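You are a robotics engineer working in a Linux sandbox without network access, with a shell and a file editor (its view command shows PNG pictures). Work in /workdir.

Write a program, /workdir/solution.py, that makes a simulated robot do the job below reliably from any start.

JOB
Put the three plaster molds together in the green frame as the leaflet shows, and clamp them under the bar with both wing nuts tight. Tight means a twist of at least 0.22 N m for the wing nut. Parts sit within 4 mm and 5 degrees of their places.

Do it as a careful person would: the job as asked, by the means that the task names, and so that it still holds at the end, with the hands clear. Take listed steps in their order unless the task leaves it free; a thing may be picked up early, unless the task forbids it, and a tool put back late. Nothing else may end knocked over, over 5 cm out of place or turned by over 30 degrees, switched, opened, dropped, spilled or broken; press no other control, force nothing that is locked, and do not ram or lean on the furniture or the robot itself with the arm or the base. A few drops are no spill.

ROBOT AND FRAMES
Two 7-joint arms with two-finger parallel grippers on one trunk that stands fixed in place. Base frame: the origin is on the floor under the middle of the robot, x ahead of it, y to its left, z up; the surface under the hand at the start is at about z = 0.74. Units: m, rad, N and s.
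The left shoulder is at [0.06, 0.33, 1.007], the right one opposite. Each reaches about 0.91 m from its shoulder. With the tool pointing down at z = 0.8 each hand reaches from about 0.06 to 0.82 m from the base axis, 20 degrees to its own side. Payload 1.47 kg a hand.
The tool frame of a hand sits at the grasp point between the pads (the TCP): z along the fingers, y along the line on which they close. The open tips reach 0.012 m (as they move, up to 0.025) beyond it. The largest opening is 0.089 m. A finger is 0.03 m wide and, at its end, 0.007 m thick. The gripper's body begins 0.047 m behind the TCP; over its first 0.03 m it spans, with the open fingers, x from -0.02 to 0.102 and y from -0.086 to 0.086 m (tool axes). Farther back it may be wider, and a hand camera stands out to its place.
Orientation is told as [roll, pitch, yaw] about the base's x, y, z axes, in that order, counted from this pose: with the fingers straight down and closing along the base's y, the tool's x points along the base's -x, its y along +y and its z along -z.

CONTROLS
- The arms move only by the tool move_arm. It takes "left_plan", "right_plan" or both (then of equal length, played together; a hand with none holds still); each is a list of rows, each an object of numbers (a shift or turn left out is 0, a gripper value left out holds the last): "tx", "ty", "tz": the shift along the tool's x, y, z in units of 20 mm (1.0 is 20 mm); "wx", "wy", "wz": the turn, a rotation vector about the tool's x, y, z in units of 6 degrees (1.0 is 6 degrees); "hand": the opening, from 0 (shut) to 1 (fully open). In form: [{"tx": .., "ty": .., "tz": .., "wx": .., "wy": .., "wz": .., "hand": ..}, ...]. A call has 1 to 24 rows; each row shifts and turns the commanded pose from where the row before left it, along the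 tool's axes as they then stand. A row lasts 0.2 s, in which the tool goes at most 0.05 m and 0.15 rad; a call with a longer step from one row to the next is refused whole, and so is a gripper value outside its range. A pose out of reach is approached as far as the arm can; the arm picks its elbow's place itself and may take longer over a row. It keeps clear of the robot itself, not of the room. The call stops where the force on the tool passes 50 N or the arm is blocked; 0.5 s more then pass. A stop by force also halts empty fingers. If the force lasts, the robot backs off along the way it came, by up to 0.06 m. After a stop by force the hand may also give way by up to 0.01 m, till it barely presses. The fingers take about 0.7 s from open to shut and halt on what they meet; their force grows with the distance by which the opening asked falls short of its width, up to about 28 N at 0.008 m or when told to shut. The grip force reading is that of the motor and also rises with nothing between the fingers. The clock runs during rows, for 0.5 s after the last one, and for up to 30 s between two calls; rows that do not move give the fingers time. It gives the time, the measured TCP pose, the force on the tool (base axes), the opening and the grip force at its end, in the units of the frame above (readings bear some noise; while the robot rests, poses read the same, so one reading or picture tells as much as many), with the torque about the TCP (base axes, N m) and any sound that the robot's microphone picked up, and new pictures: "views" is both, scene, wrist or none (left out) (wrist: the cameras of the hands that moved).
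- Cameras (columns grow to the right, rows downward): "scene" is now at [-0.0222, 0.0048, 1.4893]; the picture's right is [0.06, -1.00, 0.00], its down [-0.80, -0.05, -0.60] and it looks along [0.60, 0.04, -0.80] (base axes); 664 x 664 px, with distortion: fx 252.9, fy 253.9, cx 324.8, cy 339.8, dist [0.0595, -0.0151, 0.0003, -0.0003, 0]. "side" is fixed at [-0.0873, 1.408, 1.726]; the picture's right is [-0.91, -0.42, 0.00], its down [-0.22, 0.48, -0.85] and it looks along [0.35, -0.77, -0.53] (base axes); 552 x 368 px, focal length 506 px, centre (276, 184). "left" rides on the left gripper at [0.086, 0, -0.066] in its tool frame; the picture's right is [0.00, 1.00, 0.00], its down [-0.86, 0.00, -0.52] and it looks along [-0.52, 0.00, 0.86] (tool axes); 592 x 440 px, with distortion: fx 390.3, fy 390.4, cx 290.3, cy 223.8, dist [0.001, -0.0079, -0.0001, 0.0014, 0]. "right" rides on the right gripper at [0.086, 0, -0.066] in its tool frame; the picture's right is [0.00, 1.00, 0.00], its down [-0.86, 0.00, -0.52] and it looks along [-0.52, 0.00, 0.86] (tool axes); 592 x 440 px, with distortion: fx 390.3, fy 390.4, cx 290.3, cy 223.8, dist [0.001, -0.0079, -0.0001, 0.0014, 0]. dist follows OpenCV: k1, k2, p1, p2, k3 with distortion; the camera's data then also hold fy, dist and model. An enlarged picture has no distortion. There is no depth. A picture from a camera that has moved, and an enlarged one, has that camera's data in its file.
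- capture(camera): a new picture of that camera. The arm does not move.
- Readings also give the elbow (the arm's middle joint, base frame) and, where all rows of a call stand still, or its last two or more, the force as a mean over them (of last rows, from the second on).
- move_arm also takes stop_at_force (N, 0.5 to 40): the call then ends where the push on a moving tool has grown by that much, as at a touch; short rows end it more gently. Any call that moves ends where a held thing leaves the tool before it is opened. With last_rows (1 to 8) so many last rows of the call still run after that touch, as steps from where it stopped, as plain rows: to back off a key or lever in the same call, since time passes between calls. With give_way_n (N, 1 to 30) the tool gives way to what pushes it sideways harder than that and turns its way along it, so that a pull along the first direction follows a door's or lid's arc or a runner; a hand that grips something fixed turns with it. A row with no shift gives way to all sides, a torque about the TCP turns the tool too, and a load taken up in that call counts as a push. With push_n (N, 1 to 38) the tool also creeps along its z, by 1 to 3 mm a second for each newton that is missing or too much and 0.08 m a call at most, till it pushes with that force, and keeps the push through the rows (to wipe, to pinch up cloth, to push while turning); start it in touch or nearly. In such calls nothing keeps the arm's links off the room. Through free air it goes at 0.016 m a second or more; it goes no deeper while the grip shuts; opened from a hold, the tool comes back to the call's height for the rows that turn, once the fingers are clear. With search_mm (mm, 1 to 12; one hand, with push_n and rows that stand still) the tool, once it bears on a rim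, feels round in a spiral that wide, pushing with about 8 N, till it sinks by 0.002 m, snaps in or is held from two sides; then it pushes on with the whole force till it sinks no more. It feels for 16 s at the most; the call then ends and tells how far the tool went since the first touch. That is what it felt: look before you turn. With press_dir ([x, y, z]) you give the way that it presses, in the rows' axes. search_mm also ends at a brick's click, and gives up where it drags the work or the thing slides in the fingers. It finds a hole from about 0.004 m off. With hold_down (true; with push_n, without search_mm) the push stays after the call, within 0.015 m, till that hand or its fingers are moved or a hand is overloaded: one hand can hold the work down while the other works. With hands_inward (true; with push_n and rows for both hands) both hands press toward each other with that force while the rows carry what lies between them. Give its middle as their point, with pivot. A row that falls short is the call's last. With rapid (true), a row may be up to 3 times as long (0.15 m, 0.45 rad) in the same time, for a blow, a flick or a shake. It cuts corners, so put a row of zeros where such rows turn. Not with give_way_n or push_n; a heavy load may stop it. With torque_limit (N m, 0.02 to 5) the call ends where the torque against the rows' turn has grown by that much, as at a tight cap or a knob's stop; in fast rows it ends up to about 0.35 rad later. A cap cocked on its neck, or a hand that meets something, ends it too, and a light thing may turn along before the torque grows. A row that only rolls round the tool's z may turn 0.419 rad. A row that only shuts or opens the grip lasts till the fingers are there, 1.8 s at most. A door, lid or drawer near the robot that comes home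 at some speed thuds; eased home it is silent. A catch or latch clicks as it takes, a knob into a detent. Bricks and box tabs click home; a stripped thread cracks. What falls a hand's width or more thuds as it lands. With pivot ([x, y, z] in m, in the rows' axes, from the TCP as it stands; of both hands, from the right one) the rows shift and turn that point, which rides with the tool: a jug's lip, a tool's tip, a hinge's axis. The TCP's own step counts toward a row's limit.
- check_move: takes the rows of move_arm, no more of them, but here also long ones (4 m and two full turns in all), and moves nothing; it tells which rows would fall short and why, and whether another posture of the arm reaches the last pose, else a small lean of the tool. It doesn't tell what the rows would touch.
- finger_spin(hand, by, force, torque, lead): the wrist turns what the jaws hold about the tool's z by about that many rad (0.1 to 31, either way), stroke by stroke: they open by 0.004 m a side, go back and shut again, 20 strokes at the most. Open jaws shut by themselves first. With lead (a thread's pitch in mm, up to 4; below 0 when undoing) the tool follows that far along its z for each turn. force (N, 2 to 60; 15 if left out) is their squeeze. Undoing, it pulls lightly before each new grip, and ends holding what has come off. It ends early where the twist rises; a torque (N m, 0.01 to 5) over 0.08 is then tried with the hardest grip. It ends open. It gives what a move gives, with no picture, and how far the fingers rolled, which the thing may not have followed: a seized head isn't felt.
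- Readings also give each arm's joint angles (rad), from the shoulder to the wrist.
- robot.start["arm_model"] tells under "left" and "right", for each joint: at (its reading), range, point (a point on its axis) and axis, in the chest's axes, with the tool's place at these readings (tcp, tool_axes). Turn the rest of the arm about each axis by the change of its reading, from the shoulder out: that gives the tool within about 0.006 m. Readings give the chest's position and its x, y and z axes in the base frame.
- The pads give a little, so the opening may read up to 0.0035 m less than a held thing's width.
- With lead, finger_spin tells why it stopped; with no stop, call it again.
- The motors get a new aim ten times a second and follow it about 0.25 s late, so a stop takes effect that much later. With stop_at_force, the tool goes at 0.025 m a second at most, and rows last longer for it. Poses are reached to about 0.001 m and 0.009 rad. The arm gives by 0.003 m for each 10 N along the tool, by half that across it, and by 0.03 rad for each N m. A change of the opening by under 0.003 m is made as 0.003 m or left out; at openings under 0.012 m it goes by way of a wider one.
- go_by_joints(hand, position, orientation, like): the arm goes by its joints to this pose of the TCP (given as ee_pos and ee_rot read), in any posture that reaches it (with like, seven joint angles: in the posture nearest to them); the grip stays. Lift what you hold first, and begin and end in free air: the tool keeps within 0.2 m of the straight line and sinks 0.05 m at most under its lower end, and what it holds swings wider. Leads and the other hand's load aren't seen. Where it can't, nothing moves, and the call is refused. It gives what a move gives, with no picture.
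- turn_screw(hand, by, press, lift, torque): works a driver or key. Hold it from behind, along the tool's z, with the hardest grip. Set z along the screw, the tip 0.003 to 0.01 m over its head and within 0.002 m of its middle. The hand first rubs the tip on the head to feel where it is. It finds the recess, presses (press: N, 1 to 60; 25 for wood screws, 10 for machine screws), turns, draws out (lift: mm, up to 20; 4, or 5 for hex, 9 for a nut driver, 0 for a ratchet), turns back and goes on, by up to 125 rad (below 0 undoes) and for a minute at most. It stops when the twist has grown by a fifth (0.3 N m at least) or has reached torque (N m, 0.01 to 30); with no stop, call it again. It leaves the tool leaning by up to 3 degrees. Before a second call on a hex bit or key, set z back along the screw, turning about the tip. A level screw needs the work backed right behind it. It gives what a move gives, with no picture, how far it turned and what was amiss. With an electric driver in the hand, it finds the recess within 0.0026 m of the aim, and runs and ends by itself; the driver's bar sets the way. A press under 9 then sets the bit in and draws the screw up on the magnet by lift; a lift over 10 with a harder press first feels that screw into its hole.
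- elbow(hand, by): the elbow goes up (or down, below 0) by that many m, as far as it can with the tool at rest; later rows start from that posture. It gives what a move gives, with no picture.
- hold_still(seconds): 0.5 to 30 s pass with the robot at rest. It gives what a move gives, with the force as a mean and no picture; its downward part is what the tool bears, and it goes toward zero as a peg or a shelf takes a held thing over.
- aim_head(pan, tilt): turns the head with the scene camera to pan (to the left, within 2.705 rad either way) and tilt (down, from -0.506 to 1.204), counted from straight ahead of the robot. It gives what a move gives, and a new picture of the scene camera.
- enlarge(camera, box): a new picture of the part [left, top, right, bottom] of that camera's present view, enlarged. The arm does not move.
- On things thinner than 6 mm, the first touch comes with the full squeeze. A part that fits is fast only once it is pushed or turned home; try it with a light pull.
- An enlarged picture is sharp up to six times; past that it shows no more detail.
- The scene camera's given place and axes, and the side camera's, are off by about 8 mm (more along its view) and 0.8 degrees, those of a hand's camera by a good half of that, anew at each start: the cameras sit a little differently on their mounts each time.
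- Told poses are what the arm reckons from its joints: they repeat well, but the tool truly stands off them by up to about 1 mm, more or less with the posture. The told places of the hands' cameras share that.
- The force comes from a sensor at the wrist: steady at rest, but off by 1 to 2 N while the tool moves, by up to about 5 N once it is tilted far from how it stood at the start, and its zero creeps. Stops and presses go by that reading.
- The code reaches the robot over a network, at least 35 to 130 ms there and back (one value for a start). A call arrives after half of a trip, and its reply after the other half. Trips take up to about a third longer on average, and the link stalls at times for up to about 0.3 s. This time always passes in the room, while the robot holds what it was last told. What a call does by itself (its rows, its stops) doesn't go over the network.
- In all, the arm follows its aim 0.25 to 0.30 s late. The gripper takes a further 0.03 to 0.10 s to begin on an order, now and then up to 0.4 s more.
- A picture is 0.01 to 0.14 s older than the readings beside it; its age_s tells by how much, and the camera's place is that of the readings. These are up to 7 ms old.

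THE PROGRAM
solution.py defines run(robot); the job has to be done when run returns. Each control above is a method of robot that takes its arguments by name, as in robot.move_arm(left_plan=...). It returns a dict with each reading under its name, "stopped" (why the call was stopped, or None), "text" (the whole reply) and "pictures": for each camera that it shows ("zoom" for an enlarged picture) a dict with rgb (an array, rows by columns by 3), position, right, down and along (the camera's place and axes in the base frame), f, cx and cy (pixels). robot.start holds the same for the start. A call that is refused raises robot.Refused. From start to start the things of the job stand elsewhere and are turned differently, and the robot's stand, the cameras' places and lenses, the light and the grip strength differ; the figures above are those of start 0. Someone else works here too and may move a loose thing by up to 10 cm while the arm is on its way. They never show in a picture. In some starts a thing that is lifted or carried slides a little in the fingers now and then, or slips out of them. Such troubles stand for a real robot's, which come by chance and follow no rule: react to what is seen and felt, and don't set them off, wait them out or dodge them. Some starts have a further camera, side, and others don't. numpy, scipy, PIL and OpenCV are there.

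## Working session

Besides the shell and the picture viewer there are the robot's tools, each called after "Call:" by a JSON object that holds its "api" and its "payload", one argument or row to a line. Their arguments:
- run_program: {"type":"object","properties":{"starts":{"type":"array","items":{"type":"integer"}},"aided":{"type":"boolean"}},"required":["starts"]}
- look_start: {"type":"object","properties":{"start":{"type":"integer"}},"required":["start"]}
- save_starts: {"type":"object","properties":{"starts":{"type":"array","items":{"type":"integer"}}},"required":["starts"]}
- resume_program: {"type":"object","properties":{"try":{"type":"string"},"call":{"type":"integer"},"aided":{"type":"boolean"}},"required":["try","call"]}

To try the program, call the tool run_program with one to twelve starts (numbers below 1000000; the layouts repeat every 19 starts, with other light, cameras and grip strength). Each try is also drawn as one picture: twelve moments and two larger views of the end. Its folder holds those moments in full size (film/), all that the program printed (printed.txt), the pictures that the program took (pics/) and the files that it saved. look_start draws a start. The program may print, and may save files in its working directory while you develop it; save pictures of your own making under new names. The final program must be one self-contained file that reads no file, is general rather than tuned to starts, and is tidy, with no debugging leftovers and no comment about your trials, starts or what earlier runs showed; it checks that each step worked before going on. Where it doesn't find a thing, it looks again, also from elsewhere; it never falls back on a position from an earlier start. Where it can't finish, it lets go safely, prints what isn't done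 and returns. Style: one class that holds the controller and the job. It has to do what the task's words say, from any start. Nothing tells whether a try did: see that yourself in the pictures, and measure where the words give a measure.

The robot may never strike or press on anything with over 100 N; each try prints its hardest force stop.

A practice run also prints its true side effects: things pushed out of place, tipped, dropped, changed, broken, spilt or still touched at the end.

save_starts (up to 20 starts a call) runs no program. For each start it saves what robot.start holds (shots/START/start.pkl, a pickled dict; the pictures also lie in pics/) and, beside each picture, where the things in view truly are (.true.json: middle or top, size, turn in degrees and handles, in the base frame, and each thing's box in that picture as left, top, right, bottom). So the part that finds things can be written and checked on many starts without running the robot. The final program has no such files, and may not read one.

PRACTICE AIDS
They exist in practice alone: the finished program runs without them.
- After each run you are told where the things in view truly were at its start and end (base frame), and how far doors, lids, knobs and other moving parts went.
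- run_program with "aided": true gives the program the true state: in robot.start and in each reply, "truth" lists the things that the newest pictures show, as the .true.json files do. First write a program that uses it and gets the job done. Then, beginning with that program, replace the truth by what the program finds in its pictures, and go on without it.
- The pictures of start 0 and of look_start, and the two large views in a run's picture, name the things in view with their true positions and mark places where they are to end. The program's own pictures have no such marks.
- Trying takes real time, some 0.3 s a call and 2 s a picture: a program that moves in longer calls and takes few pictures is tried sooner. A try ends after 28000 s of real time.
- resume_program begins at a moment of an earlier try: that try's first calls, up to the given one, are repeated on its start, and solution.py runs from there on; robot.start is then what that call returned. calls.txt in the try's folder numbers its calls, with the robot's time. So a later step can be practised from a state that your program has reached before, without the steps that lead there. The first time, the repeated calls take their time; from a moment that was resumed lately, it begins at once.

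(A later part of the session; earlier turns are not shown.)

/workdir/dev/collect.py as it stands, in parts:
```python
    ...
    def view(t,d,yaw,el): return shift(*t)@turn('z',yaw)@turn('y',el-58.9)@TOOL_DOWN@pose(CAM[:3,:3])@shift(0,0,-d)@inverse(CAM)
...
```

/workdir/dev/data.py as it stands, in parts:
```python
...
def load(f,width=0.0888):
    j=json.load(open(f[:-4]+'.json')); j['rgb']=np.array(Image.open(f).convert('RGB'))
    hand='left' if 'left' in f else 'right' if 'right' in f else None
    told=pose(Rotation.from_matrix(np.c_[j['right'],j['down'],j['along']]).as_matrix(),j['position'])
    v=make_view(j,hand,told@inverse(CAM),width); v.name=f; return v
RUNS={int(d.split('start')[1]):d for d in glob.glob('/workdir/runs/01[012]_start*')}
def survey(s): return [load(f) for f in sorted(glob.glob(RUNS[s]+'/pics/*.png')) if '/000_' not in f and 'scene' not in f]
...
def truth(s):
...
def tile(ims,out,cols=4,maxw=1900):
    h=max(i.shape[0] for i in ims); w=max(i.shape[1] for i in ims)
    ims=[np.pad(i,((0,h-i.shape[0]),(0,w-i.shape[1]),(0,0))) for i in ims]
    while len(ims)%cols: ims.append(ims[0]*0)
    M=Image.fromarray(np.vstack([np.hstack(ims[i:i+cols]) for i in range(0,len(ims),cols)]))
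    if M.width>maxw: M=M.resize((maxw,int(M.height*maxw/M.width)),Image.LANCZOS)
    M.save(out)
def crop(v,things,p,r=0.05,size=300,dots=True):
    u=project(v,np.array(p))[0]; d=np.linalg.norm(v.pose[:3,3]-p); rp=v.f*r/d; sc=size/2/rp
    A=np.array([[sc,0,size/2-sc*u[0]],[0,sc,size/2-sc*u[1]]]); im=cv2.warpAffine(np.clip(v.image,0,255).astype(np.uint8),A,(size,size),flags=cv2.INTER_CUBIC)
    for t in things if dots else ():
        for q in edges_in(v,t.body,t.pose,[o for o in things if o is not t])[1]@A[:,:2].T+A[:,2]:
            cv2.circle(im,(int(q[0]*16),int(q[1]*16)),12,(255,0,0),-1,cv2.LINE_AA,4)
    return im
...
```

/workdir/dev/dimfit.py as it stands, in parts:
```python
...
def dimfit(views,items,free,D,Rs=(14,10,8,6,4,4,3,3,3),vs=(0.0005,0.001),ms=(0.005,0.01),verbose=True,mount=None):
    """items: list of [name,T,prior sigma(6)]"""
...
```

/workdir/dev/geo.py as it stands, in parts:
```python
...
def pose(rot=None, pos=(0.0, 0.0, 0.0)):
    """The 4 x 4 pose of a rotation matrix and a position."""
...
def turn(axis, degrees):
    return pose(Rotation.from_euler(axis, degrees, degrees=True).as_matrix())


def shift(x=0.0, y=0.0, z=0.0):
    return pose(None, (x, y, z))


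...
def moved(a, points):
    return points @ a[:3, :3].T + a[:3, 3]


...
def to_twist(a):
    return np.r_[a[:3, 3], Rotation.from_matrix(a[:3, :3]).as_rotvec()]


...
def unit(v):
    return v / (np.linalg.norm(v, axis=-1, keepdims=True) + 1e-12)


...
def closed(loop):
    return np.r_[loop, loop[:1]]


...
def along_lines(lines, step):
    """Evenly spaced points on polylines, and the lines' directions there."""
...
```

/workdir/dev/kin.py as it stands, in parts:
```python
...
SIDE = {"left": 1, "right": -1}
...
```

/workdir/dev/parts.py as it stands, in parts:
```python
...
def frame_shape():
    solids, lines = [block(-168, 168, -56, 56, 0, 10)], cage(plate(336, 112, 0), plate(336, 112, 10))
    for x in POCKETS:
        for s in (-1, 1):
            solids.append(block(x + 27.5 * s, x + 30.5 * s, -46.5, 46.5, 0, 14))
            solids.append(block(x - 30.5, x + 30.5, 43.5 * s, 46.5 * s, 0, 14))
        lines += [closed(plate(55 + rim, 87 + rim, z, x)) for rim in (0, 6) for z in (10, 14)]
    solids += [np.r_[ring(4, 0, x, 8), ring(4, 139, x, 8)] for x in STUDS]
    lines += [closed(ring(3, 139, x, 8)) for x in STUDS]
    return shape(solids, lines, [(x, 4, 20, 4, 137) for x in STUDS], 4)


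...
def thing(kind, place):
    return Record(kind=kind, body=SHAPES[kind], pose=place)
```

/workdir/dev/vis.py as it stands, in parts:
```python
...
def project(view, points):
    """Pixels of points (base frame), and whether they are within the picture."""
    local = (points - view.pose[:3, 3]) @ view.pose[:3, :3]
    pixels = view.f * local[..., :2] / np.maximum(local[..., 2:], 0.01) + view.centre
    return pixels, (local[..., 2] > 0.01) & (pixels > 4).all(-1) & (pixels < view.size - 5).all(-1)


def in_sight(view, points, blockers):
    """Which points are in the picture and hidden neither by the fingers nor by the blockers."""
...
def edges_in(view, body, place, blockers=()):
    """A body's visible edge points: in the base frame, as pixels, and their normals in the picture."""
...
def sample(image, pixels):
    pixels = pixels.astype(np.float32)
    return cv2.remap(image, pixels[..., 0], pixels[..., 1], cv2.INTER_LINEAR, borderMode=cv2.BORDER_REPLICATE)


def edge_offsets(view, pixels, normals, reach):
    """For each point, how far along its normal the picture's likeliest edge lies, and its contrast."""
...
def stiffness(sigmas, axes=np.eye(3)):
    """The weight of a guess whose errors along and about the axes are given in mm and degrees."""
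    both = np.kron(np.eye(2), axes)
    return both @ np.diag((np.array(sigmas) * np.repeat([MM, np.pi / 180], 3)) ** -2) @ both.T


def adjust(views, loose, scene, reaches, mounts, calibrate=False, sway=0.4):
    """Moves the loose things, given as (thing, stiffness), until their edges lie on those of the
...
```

View /tmp/m.png

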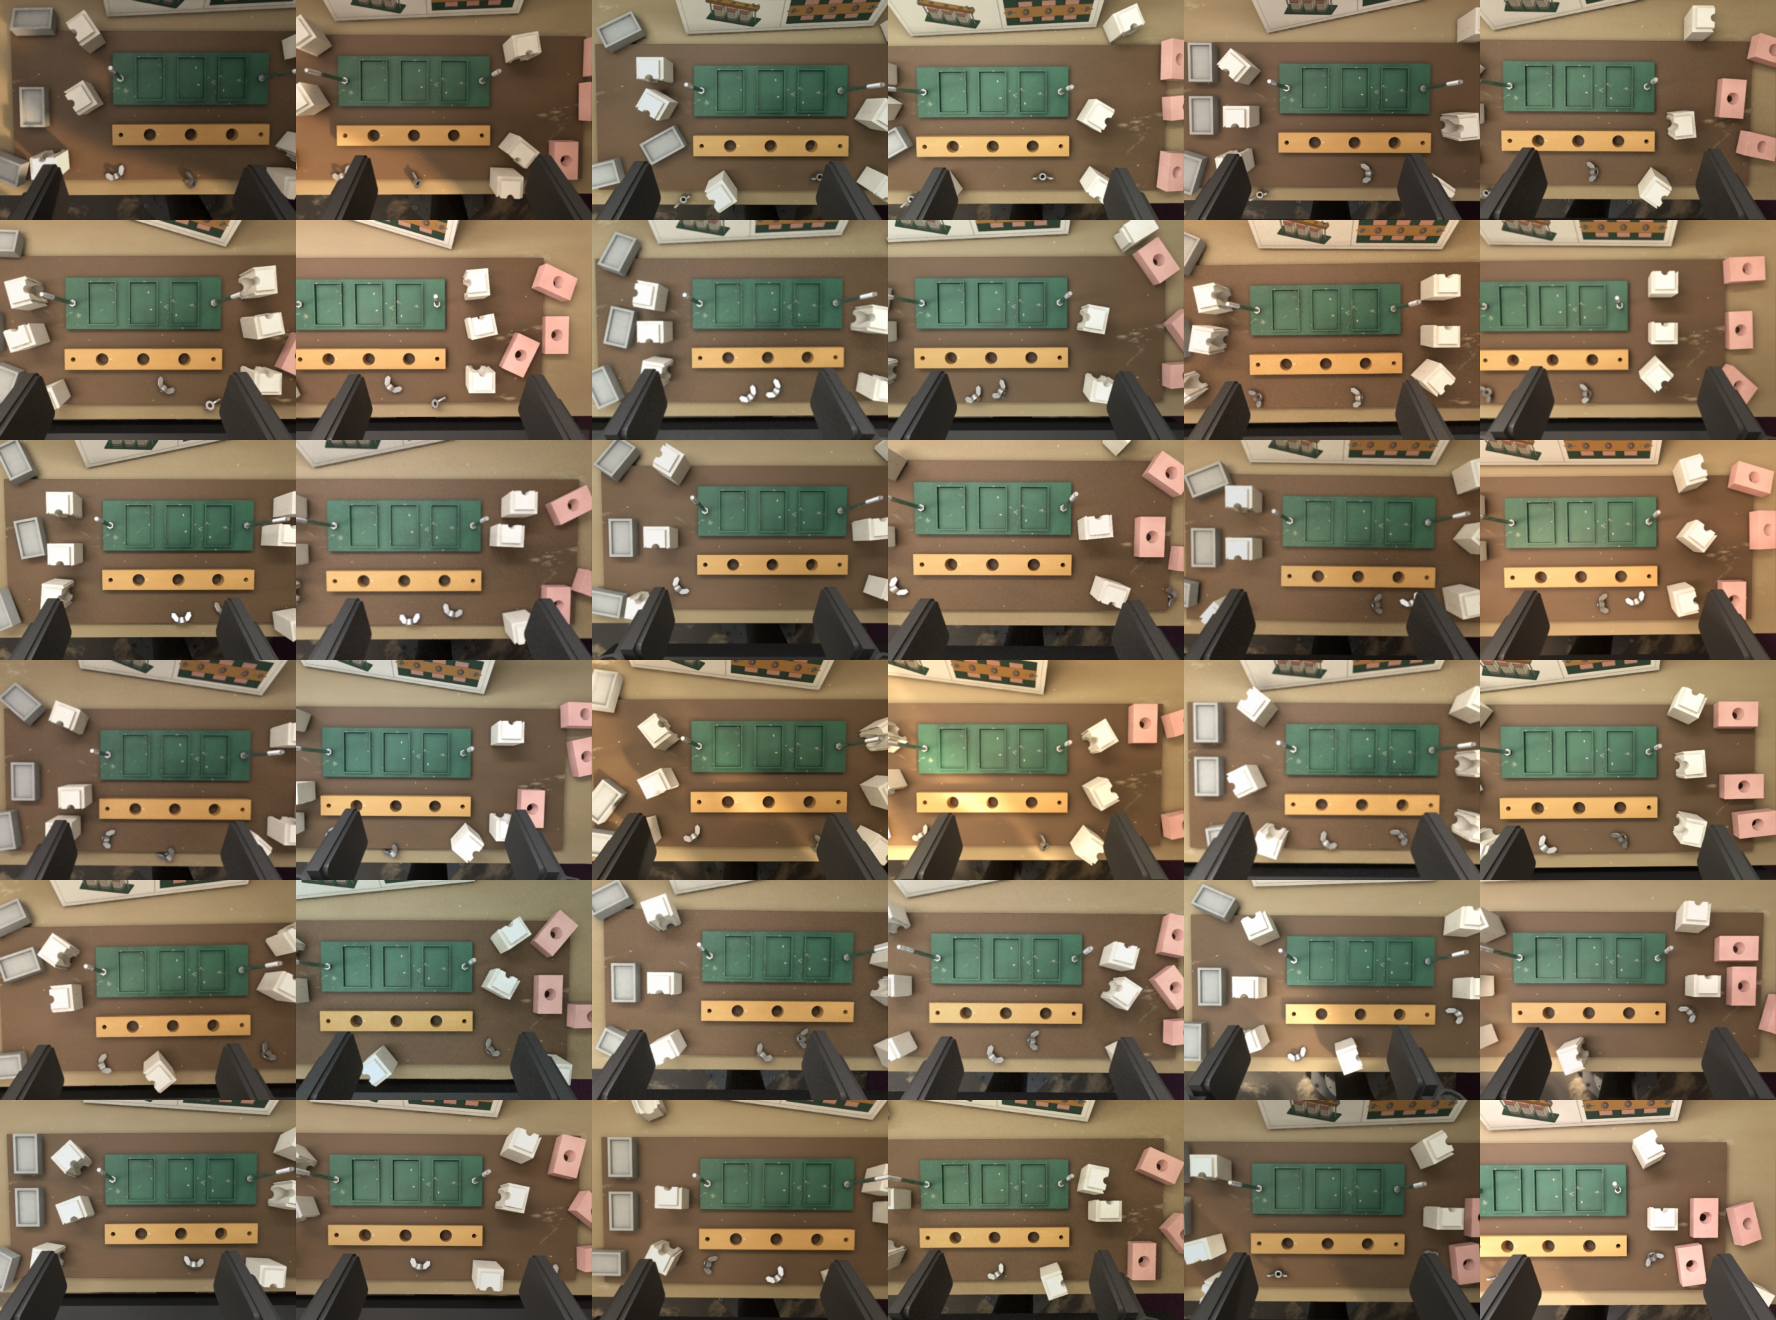

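```bash
cd /workdir/dev; cat > /tmp/cal.py <<'EOF'
from data import *
from scipy.optimize import least_squares
FLAT=stiffness([20,20,1,0.1,0.1,5]); FREE=stiffness([10,10,10,10,10,10])
def support(views,item,scene):
    hit=n=0
    for v in views:
        p,u,nn=edges_in(v,item.body,item.pose,[o for o in scene if o is not item])
        if len(p)<12: continue
        off,c=edge_offsets(v,u,nn,3); hit+=((c>0)*np.exp(-off**2/2/0.8**2)).sum(); n+=len(p)
    return hit/max(n,1)
out={}
for s in sorted(RUNS):
    V=survey(s); T=truth(s); t0=time.time(); mounts={h:np.eye(4) for h in SIDE}
    th=[thing(k,shift(*c)@turn('z',y)@shift(0,0.001*(k=='half'),0)) for k,c,y,t in T if t==0 and k!='nut']
    bar=[t for t in th if t.kind=='bar'][0]; fr=th[-1]
    adjust(V,[(bar,FLAT)],th,(22,18,14,10,8,6,4),mounts,True); m1={h:to_twist(m)*1000 for h,m in mounts.items()}
    adjust(V,[(t,FLAT) for t in th],th,(8,6,4,3,3),mounts,True)
    print(s,'%.1fs'%(time.time()-t0),*[to_twist(mounts[h])*1000 for h in SIDE],'d',max(abs(to_twist(mounts[h])*1000-m1[h]).max() for h in SIDE).round(1),'sup %.2f %.2f'%(support(V,bar,th),support(V,fr,th)),(fr.pose[:3,3]-T[-1][1])*1000)
    out[s]=(mounts,[v.pose for v in V],[(t.kind,t.pose) for t in th])
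pickle.dump(out,open('/tmp/cal.pkl','wb'))
EOF
./py /tmp/cal.py
```

```text
8 2.7s [-4.33 -3.99 10.74 -0.39  6.59 -2.49] [-7.22 -1.63 -0.97  2.43  8.08  1.13] d 0.8 sup 0.81 0.63 [ 0.67  0.1  -0.39]
19 2.7s [-0.28 -3.21  5.68  5.48 -4.07  0.01] [ 3.87 -1.32  1.66  8.07 -5.21 -0.22] d 2.8 sup 0.65 0.58 [-0.31 -0.59 -0.58]
20 2.9s [ 2.92 -1.12 -1.51  1.91  1.22  0.6 ] [ 2.29  2.13 -0.06 -1.91  0.24 -3.07] d 1.8 sup 0.79 0.64 [ 0.06  0.16 -0.47]
21 3.0s [ 3.74  2.69 11.45  0.76  4.19  3.97] [-2.4  -1.89 -1.49 -4.7  -0.65 -0.28] d 8.3 sup 0.79 0.64 [ 0.07  0.37 -0.35]
22 2.6s [-0.86  1.73 -4.02  7.73 -0.03  2.37] [ 1.28  1.06  0.88  3.6  -3.52 -2.41] d 2.9 sup 0.74 0.62 [ 0.69 -0.41 -0.36]
23 2.3s [ 1.8  -2.47  2.67  5.59  1.26  5.3 ] [ 0.27  3.57 -5.22  1.89 -2.05 -2.05] d 2.3 sup 0.60 0.55 [-0.27  0.09 -0.79]
24 2.4s [ 0.7  -4.67 -2.74 -7.71  4.5  -0.54] [-4.08 -3.06  3.23 -7.14  4.83 -1.73] d 3.4 sup 0.75 0.62 [-0.08 -0.19 -0.4 ]
25 2.5s [-4.76  0.31 -8.19 -2.84  3.7   1.19] [ 1.76 -1.75 10.23 -6.43 -1.4  -6.81] d 3.6 sup 0.88 0.64 [ 0.11 -0.15 -0.41]
26 2.5s [-1.12  1.57  2.11 -1.22 -1.05 -8.96] [ 1.04  1.68 -0.62  0.81  2.72  6.18] d 1.4 sup 0.75 0.61 [-0.56 -0.28 -0.58]
28 2.1s [-1.65 -5.34 -3.74  1.28 -2.38 -8.75] [  3.02  -0.01 -10.06   0.97   1.19 -10.21] d 2.6 sup 0.76 0.62 [-0.49 -0.12 -0.62]
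29 1.7s [ 0.3   1.74  8.42  3.14  0.1  -0.57] [ 0.44 -1.45 -7.44  3.34  0.06 -0.63] d 1.4 sup 0.78 0.60 [-0.53 -0.37 -0.55]
30 2.0s [-2.83  0.54  4.87  0.52 -0.9  -1.05] [ 10.24  -1.24   6.43   7.26 -15.29   0.04] d 1.5 sup 0.51 0.53 [-0.63 -0.15 -0.63]
31 2.1s [ 3.06 -0.49  3.26 13.76 -1.07  8.59] [ 2.62  0.13 -0.99 -4.04  1.74 -3.78] d 6.4 sup 0.64 0.57 [-0.3  -0.1  -0.15]
32 2.3s [ 3.38 -0.17 -0.7  -4.82 10.69 -7.86] [-0.53  0.2  -2.07 12.15 -5.85 -2.62] d 8.7 sup 0.72 0.62 [ 0.08 -0.33 -0.41]
33 1.9s [  5.33   2.43 -11.6    5.38   8.96  -4.68] [-1.18  2.41  0.23 -4.01  2.56 -1.69] d 4.5 sup 0.82 0.62 [-0.23 -0.27 -0.41]
34 2.3s [ 2.81 -0.29 -1.4  -9.34  0.43 -0.16] [ -2.37  -0.72   1.35  -0.57   5.31 -12.04] d 3.5 sup 0.81 0.65 [-0.27 -0.37 -0.64]
35 2.2s [-2.97 -2.61  5.55 -2.6  -2.32 -3.02] [ 6.55 -0.63 -7.41 -3.75 -1.37  2.13] d 6.9 sup 0.66 0.62 [-0.2   0.39 -0.69]
36 2.5s [-3.62 -0.55  2.4  -9.64  4.34 -4.56] [ 2.03  2.23  8.96  4.85 -2.75  5.93] d 1.5 sup 0.82 0.63 [-0.63  0.22 -0.64]
37 2.1s [-1.14  1.48  4.   -8.36 -3.92 -7.21] [ -2.82  -0.49 -10.21  -6.67   3.86   1.13] d 7.0 sup 0.64 0.60 [ 0.71  0.1  -0.  ]
```

```bash
cd /workdir/dev; cat > /tmp/b.py <<'EOF'
from data import *
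import dimfit, models
cal=pickle.load(open('/tmp/cal.pkl','rb'))
for s in (25,33,36,20):
    V=survey(s); m,P,th=cal[s]
    W=[Record(img=v.image,rgb=v.image,f=v.f,c=v.centre,told=p) for v,p in zip(V,P)]
    items=[[k,p,[0.003,0.003,0.0002,0.001,0.001,0.02]] for k,p in th]
    for it in items:
        it[1]=it[1].copy(); z=it[1][2,3]; it[1][2,3]=min([0.752,0.761,0.763,0.764,0.785,0.773],key=lambda a:abs(a-z)) if it[0]!='frame' else 0.752
    D=dict(models.D); D.update(ft=9,rz=5)
    D,_,_=dimfit.dimfit(W,items,['fw','fd','ft','pw','pd','rim','rh','sh','bl','bw','bbig','bsm','ow','od','rw','rd','rw2','rd2','rz','cw','cd','cr'],D,Rs=(4,3,3,3,3,3),ms=(1e-4,1e-4),verbose=False)
    print(s,{k:round(float(D[k]),1) for k in ['fw','fd','ft','pw','pd','rim','rh','sh','bl','bw','bbig','bsm','ow','od','rw','rd','rw2','rd2','rz','cw','cd','cr']})
s=36;V=survey(s); m,P,th=cal[s]
for v,p in zip(V,P): v.pose=p
th=[thing(k,p) for k,p in th]; fr=th[-1]
ims=[]
for d in (False,True):
    ims+=[crop(V[4],th,moved(fr.pose,np.array([-0.12,0,0.01])),0.07,450,d),crop(V[10],th,moved(fr.pose,np.array([0.12,0,0.01])),0.07,450,d),crop(V[6],th,moved(fr.pose,np.array([0.05,0,0.01])),0.07,450,d),crop(V[3],th,moved(fr.pose,np.array([-0.12,0,0.01])),0.07,450,d)]
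tile(ims,'/tmp/m.png',4)
EOF
./py /tmp/b.py
```

```text
25 {'fw': 335.0, 'fd': 110.7, 'ft': 9.0, 'pw': 55.2, 'pd': 88.6, 'rim': 2.5, 'rh': 5.0, 'sh': 139.2, 'bl': 336.2, 'bw': 44.2, 'bbig': 13.2, 'bsm': 4.6, 'ow': 51.7, 'od': 83.8, 'rw': 41.7, 'rd': 73.6, 'rw2': 37.1, 'rd2': 68.1, 'rz': 4.6, 'cw': 51.8, 'cd': 83.9, 'cr': 12.9}
33 {'fw': 334.7, 'fd': 110.6, 'ft': 9.0, 'pw': 55.4, 'pd': 88.5, 'rim': 3.0, 'rh': 6.0, 'sh': 139.2, 'bl': 336.3, 'bw': 44.3, 'bbig': 13.2, 'bsm': 4.6, 'ow': 51.9, 'od': 83.8, 'rw': 41.8, 'rd': 73.6, 'rw2': 36.6, 'rd2': 68.5, 'rz': 4.1, 'cw': 52.0, 'cd': 83.9, 'cr': 12.9}
36 {'fw': 335.1, 'fd': 111.1, 'ft': 9.4, 'pw': 55.7, 'pd': 88.6, 'rim': 2.9, 'rh': 5.5, 'sh': 139.5, 'bl': 336.3, 'bw': 44.3, 'bbig': 13.3, 'bsm': 4.6, 'ow': 51.6, 'od': 83.7, 'rw': 41.4, 'rd': 73.2, 'rw2': 38.3, 'rd2': 69.9, 'rz': 5.6, 'cw': 51.8, 'cd': 83.9, 'cr': 12.9}
20 {'fw': 334.7, 'fd': 110.8, 'ft': 9.1, 'pw': 55.5, 'pd': 88.3, 'rim': 3.0, 'rh': 6.0, 'sh': 139.3, 'bl': 336.1, 'bw': 44.2, 'bbig': 13.3, 'bsm': 4.6, 'ow': 51.7, 'od': 83.6, 'rw': 41.6, 'rd': 73.5, 'rw2': 36.5, 'rd2': 69.1, 'rz': 4.1, 'cw': 51.7, 'cd': 83.9, 'cr': 12.9}
```

View /tmp/m.png

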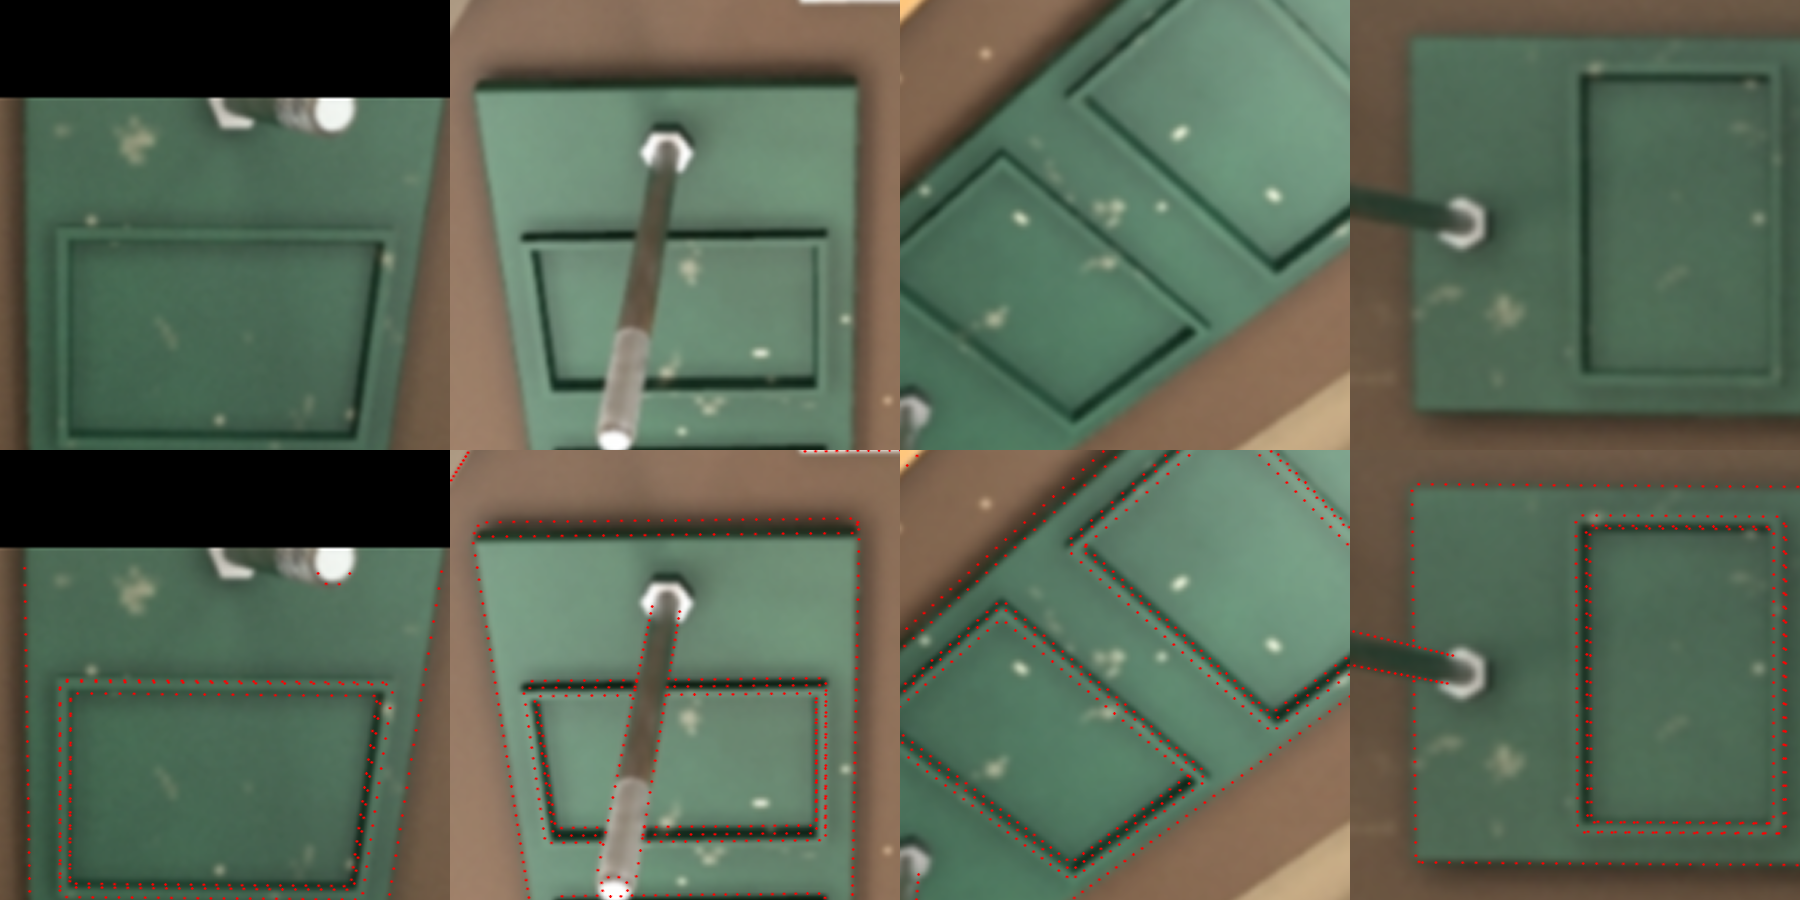

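```bash
cd /workdir/dev; python - <<'EOF'
import re
t=open('parts.py').read()
t=t.replace("46.5, 46.5, 0, 14)","46.5, 46.5, 0, 15)").replace("46.5 * s, 0, 14)","46.5 * s, 0, 15)").replace("for z in (10, 14)","for z in (10, 15)")
open('parts.py','w').write(t)
EOF
cat > /tmp/c.py <<'EOF'
from data import *
import vis
cal=pickle.load(open('/tmp/cal.pkl','rb'))
FLAT=stiffness([20,20,1,0.1,0.1,5])
def mk(g):
  def edge_offsets(view, pixels, normals, reach):
    steps = np.arange(-reach - 2, reach + 3)
    line = pixels[:, None] + steps[:, None] * normals[:, None]
    run = normals[:, None, ::-1] * (1, -1)
    profile = sum(sample(view.lin, line + k * run) for k in (-1.5, 0, 1.5)) / 3
    slope = np.linalg.norm(profile[:, 2:] - profile[:, :-2], axis=2) / 2
    before, here, after = slope[:, :-2], slope[:, 1:-1], slope[:, 2:]
    offset = steps[2:-2] + 0.5 * (before - after) / np.minimum(before - 2 * here + after, -1e-6)
    level=here*255/g/(profile[:,2:-2].mean(2)+0.1**g)**(1-1/g)
    contrast = np.where((here > before) & (here >= after) & (level > 2.0), level, 0.0)
    best = np.arange(len(pixels)), np.argmax(np.minimum(contrast, 8) / (1 + (3 * offset / reach) ** 2), 1)
    return np.where(contrast[best] > 0, offset[best], 0.0), contrast[best]
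  return edge_offsets
for g in (1,1.6,2.2):
  vis.edge_offsets=eo=mk(g); res={}; err=[]
  for s in (19,21,23,25,30,31,37):
    V=survey(s); m,P,th=cal[s]; m=dict(m); th=[thing(k,p) for k,p in th]
    for v,p in zip(V,P):
        v.pose=p; v.lin=cv2.GaussianBlur((np.array(Image.open(v.name).convert('RGB'))/255).astype(np.float32)**g,(0,0),0.8)
        j=json.load(open(v.name[:-4]+'.json')); K=np.array([[j['f'],0,j['cx']],[0,j['fy'],j['cy']],[0,0,1]]); K2=K.copy(); K2[1,1]=j['f']; v.lin=cv2.undistort(v.lin,K,np.array(j['dist']),None,K2)
    adjust(V,[(t,FLAT) for t in th],th,(4,3,3),m,True)
    for t in th:
        for v in V:
            p,u,nn=edges_in(v,t.body,t.pose,[o for o in th if o is not t])
            if len(p)>12: off,c=eo(v,u,nn,3); res.setdefault(t.kind,[]).extend((c>0)*np.exp(-off**2/2/0.6**2))
    err.append([(th[-1].pose[2,3]-0.752)*1000,([t for t in th if t.kind=='bar'][0].pose[2,3]-0.761)*1000,np.mean([t.pose[2,3]-0.785 for t in th if t.kind=='half' and t.pose[2,3]>0.78])*1000])
  print(g,{k:round(float(np.mean(x)),3) for k,x in res.items()},np.mean(err,0),np.std(err,0))
EOF
./py /tmp/c.py
```

```text
1 {'half': 0.637, 'foot': 0.673, 'bar': 0.628, 'frame': 0.507, 'collar': 0.72} [-0.42 -0.03  0.08] [0.28 0.29 0.17]
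1.6 {'half': 0.643, 'foot': 0.663, 'bar': 0.643, 'frame': 0.499, 'collar': 0.72} [-0.45 -0.1   0.11] [0.27 0.28 0.17]
2.2 {'half': 0.645, 'foot': 0.648, 'bar': 0.648, 'frame': 0.49, 'collar': 0.714} [-0.47 -0.15  0.13] [0.27 0.29 0.17]
```

```bash
cd /workdir/dev; cat > /tmp/d.py <<'EOF'
from data import *
cal=pickle.load(open('/tmp/cal.pkl','rb'))
rng=np.random.default_rng(0); S={}
for s in sorted(RUNS):
    V=survey(s); m,P,th=cal[s]; th=[thing(k,p) for k,p in th]; T=truth(s); F=th[-1].pose[:3,3]
    for v,p in zip(V,P):
        v.pose=p
        pts={}
        for t in th:
            lo,hi=t.body.low*0.85,t.body.high*0.85; X=rng.uniform(lo,hi,(40,3)); X[:,2]={'frame':0.0101,'half':0.0331}.get(t.kind,t.body.high[2]+1e-4)
            if t.kind=='half': X[:,0]*=0.7; X[:,1]=rng.uniform(-0.008,0.01,40)
            if t.kind=='collar': X=X[np.hypot(X[:,0],X[:,1])>0.016]
            if t.kind=='bar': X[:,1]=0.018
            pts.setdefault(t.kind,[]).append(moved(t.pose,X))
        X=np.c_[rng.uniform(F[0]-0.25,F[0]+0.11,300),rng.uniform(F[1]-0.55,F[1]+0.5,300),np.full(300,0.752)]
        X=X[np.min([np.linalg.norm(X-c,axis=1) for k,c,_,_ in T],0)>0.07]
        on=(abs(X[:,0]-F[0]+0.06)<0.155)&(abs(X[:,1]-F[1])<0.38); off=(abs(X[:,1]-F[1])>0.41)&(X[:,0]>F[0]-0.2)&((X[:,1]<F[1])|(X[:,0]<F[0]))
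        pts['board']=[X[on]]; pts['table']=[X[off]]
        for k,X in pts.items():
            X=np.vstack(X); X=X[in_sight(v,X,th)] if len(X) else X
            if len(X): S.setdefault(k,[]).append((s,v.hand,sample(v.image,project(v,X)[0][None])[0]))
import matplotlib; matplotlib.use('Agg'); import matplotlib.pyplot as plt
fig,ax=plt.subplots(1,3,figsize=(18,6))
col=dict(frame='g',bar='y',foot='b',half='k',collar='r',board='brown',table='c')
ref={}
for s,h,c in S['board']: ref.setdefault((s,h),[]).append(c)
ref={k:np.median(np.log(np.vstack(c)+4),0) for k,c in ref.items()}
for k,L in S.items():
    c=np.log(np.vstack([x[2] for x in L])+4); r=np.vstack([np.tile(ref[x[:2]],(len(x[2]),1)) for x in L]); i=rng.choice(len(c),1500)
    c=c[i]; ax[0].scatter(c[:,0]-c[:,1],c[:,1]-c[:,2],s=2,c=col[k]); d=c-r[i]; ax[1].scatter(d[:,0]-d[:,1],d[:,1]-d[:,2],s=2,c=col[k]); ax[2].scatter(d[:,0]-d[:,2],d.mean(1),s=2,c=col[k])
for a in ax: a.grid()
plt.tight_layout(); plt.savefig('/tmp/m.png',dpi=90)
R=np.array(list(ref.values())); print((R[:,0]-R[:,1]).mean(),(R[:,0]-R[:,1]).std(),(R[:,1]-R[:,2]).mean(),(R[:,1]-R[:,2]).std())
EOF
./py /tmp/d.py
```

```text
Traceback (most recent call last):
  File "/tmp/d.py", line 22, in <module>
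    import matplotlib; matplotlib.use('Agg'); import matplotlib.pyplot as plt
    ^^^^^^^^^^^^^^^^^
ModuleNotFoundError: No module named 'matplotlib'
```

```bash
cd /workdir/dev; python - <<'EOF'
t=open('/tmp/d.py').read()
t=t[:t.index('import matplotlib')]+'''
pickle.dump(S,open('/tmp/S.pkl','wb'))
col=dict(frame=(0,160,0),bar=(230,200,0),foot=(0,0,255),half=(0,0,0),collar=(255,0,0),board=(140,70,20),table=(0,200,200))
ref={}
for s,h,c in S['board']: ref.setdefault((s,h),[]).append(c)
ref={k:np.median(np.log(np.vstack(c)+4),0) for k,c in ref.items()}
ims=[np.full((600,600,3),255,np.uint8) for i in range(3)]
def sc(im,x,y,rx,ry,c):
    for a,b in zip(x,y): cv2.circle(im,(int((a-rx[0])/(rx[1]-rx[0])*600),int(600-(b-ry[0])/(ry[1]-ry[0])*600)),1,c,-1)
for im in ims:
    im[::60]=200; im[:,::60]=200
for k,L in S.items():
    c=np.log(np.vstack([x[2] for x in L])+4); r=np.vstack([np.tile(ref[x[:2]],(len(x[2]),1)) for x in L]); i=rng.choice(len(c),1200)
    c=c[i]; sc(ims[0],c[:,0]-c[:,1],c[:,1]-c[:,2],(-.5,.5),(-.2,.8),col[k]); d=c-r[i]; sc(ims[1],d[:,0]-d[:,1],d[:,1]-d[:,2],(-.7,.3),(-.5,.5),col[k]); sc(ims[2],d[:,0]-d[:,2],d.mean(1),(-1,1),(-.5,1.5),col[k])
tile(ims,'/tmp/m.png',3)
R=np.array(list(ref.values())); print((R[:,0]-R[:,1]).mean(),(R[:,0]-R[:,1]).std(),(R[:,1]-R[:,2]).mean(),(R[:,1]-R[:,2]).std())
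'''
open('/tmp/d.py','w').write(t)
EOF
./py /tmp/d.py
```

```text
0.2248613 0.035974927 0.26159295 0.0360058
```

View /tmp/m.png

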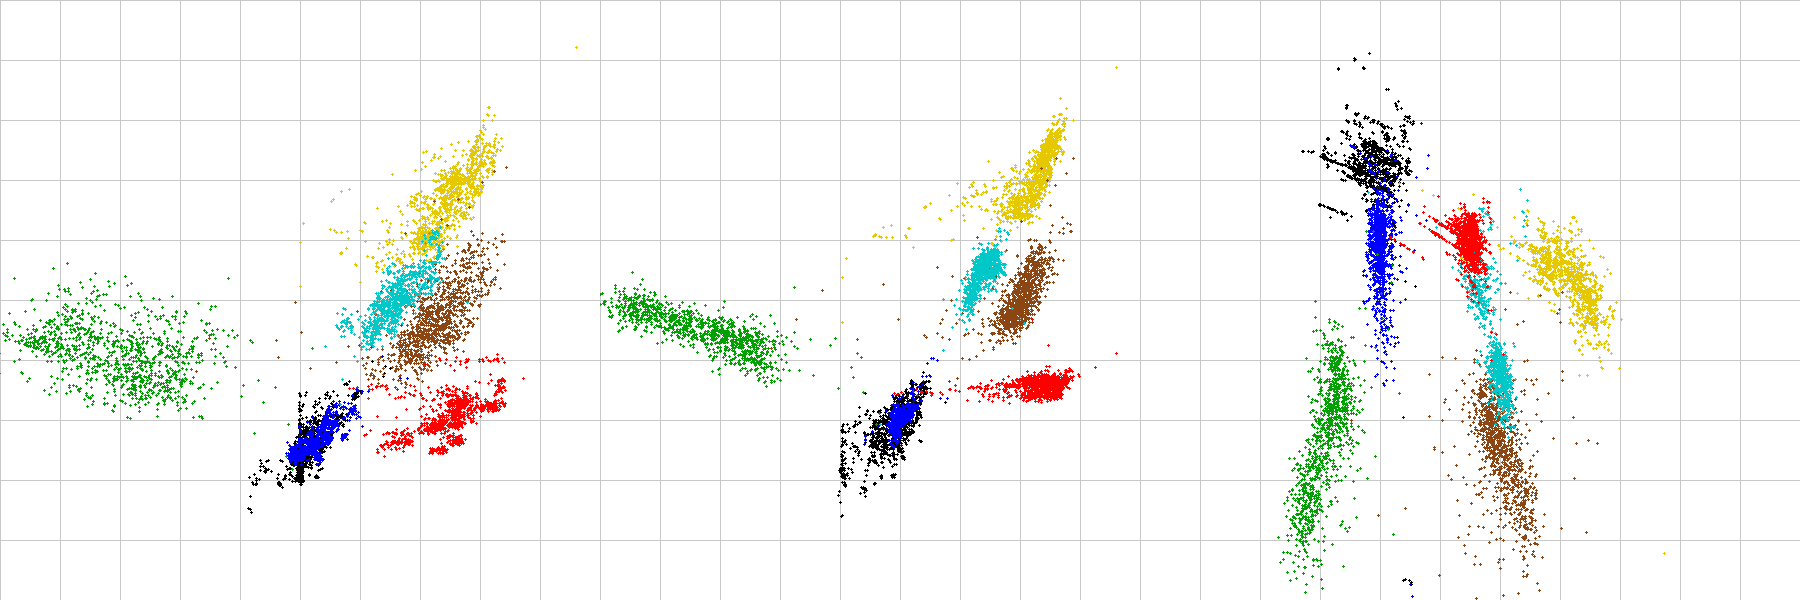

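```bash
cd /workdir/dev; cat > /tmp/e.py <<'EOF'
from data import *
ims=[]
for s in (19,21,23,28,29,35,36,37):
    f=glob.glob(RUNS[s]+'/pics/0*_scene.png'); f=sorted(f)[-1]; v=load(f); im=np.clip(v.image,0,255).astype(np.uint8)
    im=np.array(Image.open(f).convert('RGB'))
    ims.append(cv2.resize(im[180:420,150:510],None,fx=1.3,fy=1.3,interpolation=cv2.INTER_CUBIC))
for f in sorted(glob.glob('/workdir/shots/*/pics/000_side.png'))[:4]:
    ims.append(np.array(Image.open(f).convert('RGB'))[30:342,40:508])
tile(ims,'/tmp/m.png',4)
EOF
./py /tmp/e.py
```

```text
(no output)
```

View /tmp/m.png

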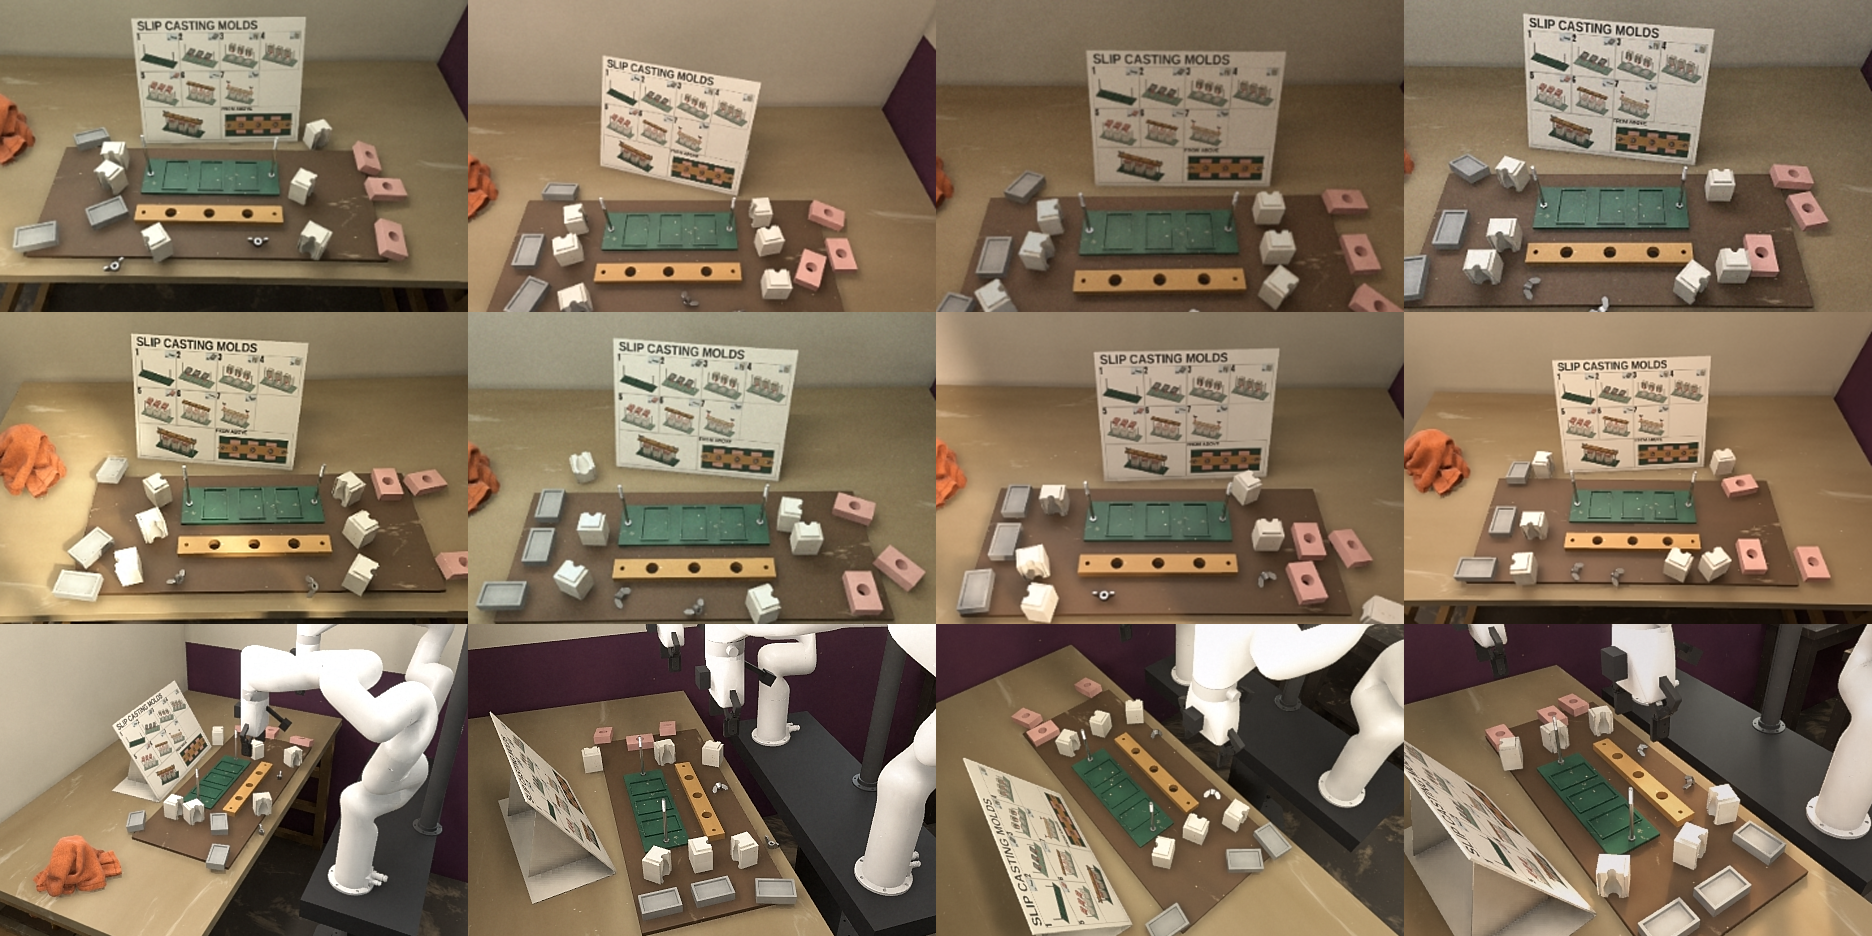

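```bash
cd /workdir/dev; cat > /tmp/f.py <<'EOF'
from data import *
from scipy.optimize import least_squares
cal=pickle.load(open('/tmp/cal.pkl','rb'))
C={19:([(131,18),(305,17),(298,141),(144,143)],0,0),21:([(603,56),(761,81),(740,194),(600,166)],468,0),23:([(1087,51),(1286,52),(1270,186),(1095,185)],936,0),28:([(1523,14),(1714,29),(1696,164),(1529,147)],1404,0),35:([(613,339),(798,350),(782,481),(617,465)],468,312),37:([(1552,361),(1711,356),(1705,467),(1565,473)],1404,312)}
def corners(p): 
    x,y,yaw,w,L,lean=p; return moved(shift(x,y,0.74)@turn('z',yaw)@turn('y',lean),np.array([[0,w/2,L],[0,-w/2,L],[0,-w/2,0],[0,w/2,0]]))
for s,(c,ox,oy) in C.items():
    f=sorted(glob.glob(RUNS[s]+'/pics/0*_scene.png'))[-1]; j=json.load(open(f[:-4]+'.json')); v=load(f)
    u=(np.array(c)-(ox,oy)+0.5)/1.3-0.5+(150,180); K=np.array([[j['f'],0,j['cx']],[0,j['fy'],j['cy']],[0,0,1]])
    u=cv2.undistortPoints(u[:,None],K,np.array(j['dist']))[:,0]*j['f']+(j['cx'],j['cy'])
    V=survey(s); m,P,th=cal[s]
    for w,p in zip(V,P): w.pose=p
    p=least_squares(lambda p:(project(v,corners(p))[0]-u).ravel(),[0.7,0,0,0.4,0.3,30]).x; p0=p.copy()
    for R in (14,10,6,4,3):
        D=[]
        for w in V:
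            pts,tn=along_lines([closed(corners(p))],0.005); k=in_sight(w,pts,[thing(*t) for t in th])
            if k.sum()<5: continue
            uu=project(w,pts[k])[0]; run=unit(project(w,pts[k]+1e-4*tn[k])[0]-uu); n=np.c_[-run[:,1],run[:,0]]; off,con=edge_offsets(w,uu,n,R)
            A=np.c_[corners(p)[[0,1,3]].T]; co=np.linalg.lstsq(np.c_[corners(p)[1]-corners(p)[0],corners(p)[3]-corners(p)[0]],(pts[k]-corners(p)[0]).T,rcond=None)[0].T
            D.append((w,co,uu+off[:,None]*n,n,con>0))
        def res(q):
            c=corners(q); return np.r_[np.concatenate([(((project(w,c[0]+co@np.array([c[1]-c[0],c[3]-c[0]]))[0]-t)*n).sum(1))[k] for w,co,t,n,k in D]),0.3*(project(v,c)[0]-u).ravel()]
        p=least_squares(res,p,loss='cauchy',f_scale=R/4,x_scale=[.01,.01,1,.01,.01,1]).x
    F=th[-1][1][:3,3]; k=[1000,1000,1,1000,1000,1]; print(s,(p0-np.r_[F[:2],0,0,0,0])*k,(p-np.r_[F[:2],0,0,0,0])*k)
EOF
./py /tmp/f.py
```

```text
19 [154.82 -32.79   1.25 432.51 308.47  32.04] [153.99 -26.96   2.11 428.82 307.89  24.35]
21 [180.39  28.98 -14.75 429.97 303.17  32.36] [184.22  22.47 -16.17 424.45 301.48  28.89]
23 [142.49 -47.43  -0.57 427.52 301.47  31.8 ] [143.62 -51.56  -0.73 423.97 301.5   35.44]
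28 [190.21   2.    -7.66 432.63 307.59  29.93] [185.85   1.99  -5.63 429.55 310.28  32.46]
35 [176.24  -7.16  -6.32 422.44 296.73  32.26] [175.8   -6.13  -6.28 419.14 296.85  27.42]
37 [165.98 -14.04   3.54 430.05 304.53  31.3 ] [163.2  -11.59   4.68 425.81 305.7   31.26]
```

```bash
cd /workdir/dev; cat > /tmp/g.py <<'EOF'
from data import *
cal=pickle.load(open('/tmp/cal.pkl','rb'))
def tints(image):
    light=np.log(image+4); red,yellow=light[...,0]-light[...,1],light[...,1]-light[...,2]
    wood=(red>0.05)&(red<0.4)&(yellow>0.12)&(light[...,1]>3.7)
    red,yellow,lit=red-np.median(red[wood]),yellow-np.median(yellow[wood]),light[...,1]-np.median(light[...,1][wood])
    cool=np.clip((-0.06-yellow)/0.08,0,1)*(lit>-0.6)
    pink=np.clip((red-0.45*yellow-0.04)/0.06,0,1)
    return dict(green=(red<-0.3)*1.0,pale=cool*(1-pink)*(red>-0.35),pink=cool*pink,yellow=(yellow>0.1)*(lit>0.1)*(red<0.25)*1.0,orange=(red>0.3)*1.0)
ims=[]
for s in (8,19,21,22,25,29,30,36,37):
    V=survey(s); m,P,th=cal[s]
    gx,gy=np.meshgrid(np.arange(0.85,0.15,-0.003),np.arange(0.65,-0.65,-0.003),indexing='ij'); G=np.c_[gx.ravel(),gy.ravel(),np.full(gx.size,0.762)]
    n=0; vote={}
    for v,p in zip(V,P):
        v.pose=p; k=in_sight(v,G,[]).reshape(gx.shape); u=project(v,G)[0].reshape(gx.shape+(2,)); n=n+k
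        for c,t in tints(v.image).items(): vote[c]=vote.get(c,0)+sample(t.astype(np.float32),u)*k
    col=dict(green=(0,200,0),pale=(255,255,255),pink=(255,0,200),yellow=(255,255,0),orange=(255,100,0))
    im=sum(np.multiply.outer(vote[c]/np.maximum(n,1),col[c]) for c in col); im[n==0]=(0,0,120); im[n==1]+=(0,0,60); im=np.clip(im,0,255).astype(np.uint8)
    for k,c,_,_ in truth(s):
        if k=='nut': cv2.circle(im,(int((0.65-c[1])/0.003),int((0.85-c[0])/0.003)),12,(0,255,255),1)
    ims.append(cv2.resize(im,None,fx=1.4,fy=1.4))
tile(ims,'/tmp/m.png',3)
EOF
./py /tmp/g.py
```

```text
(no output)
```

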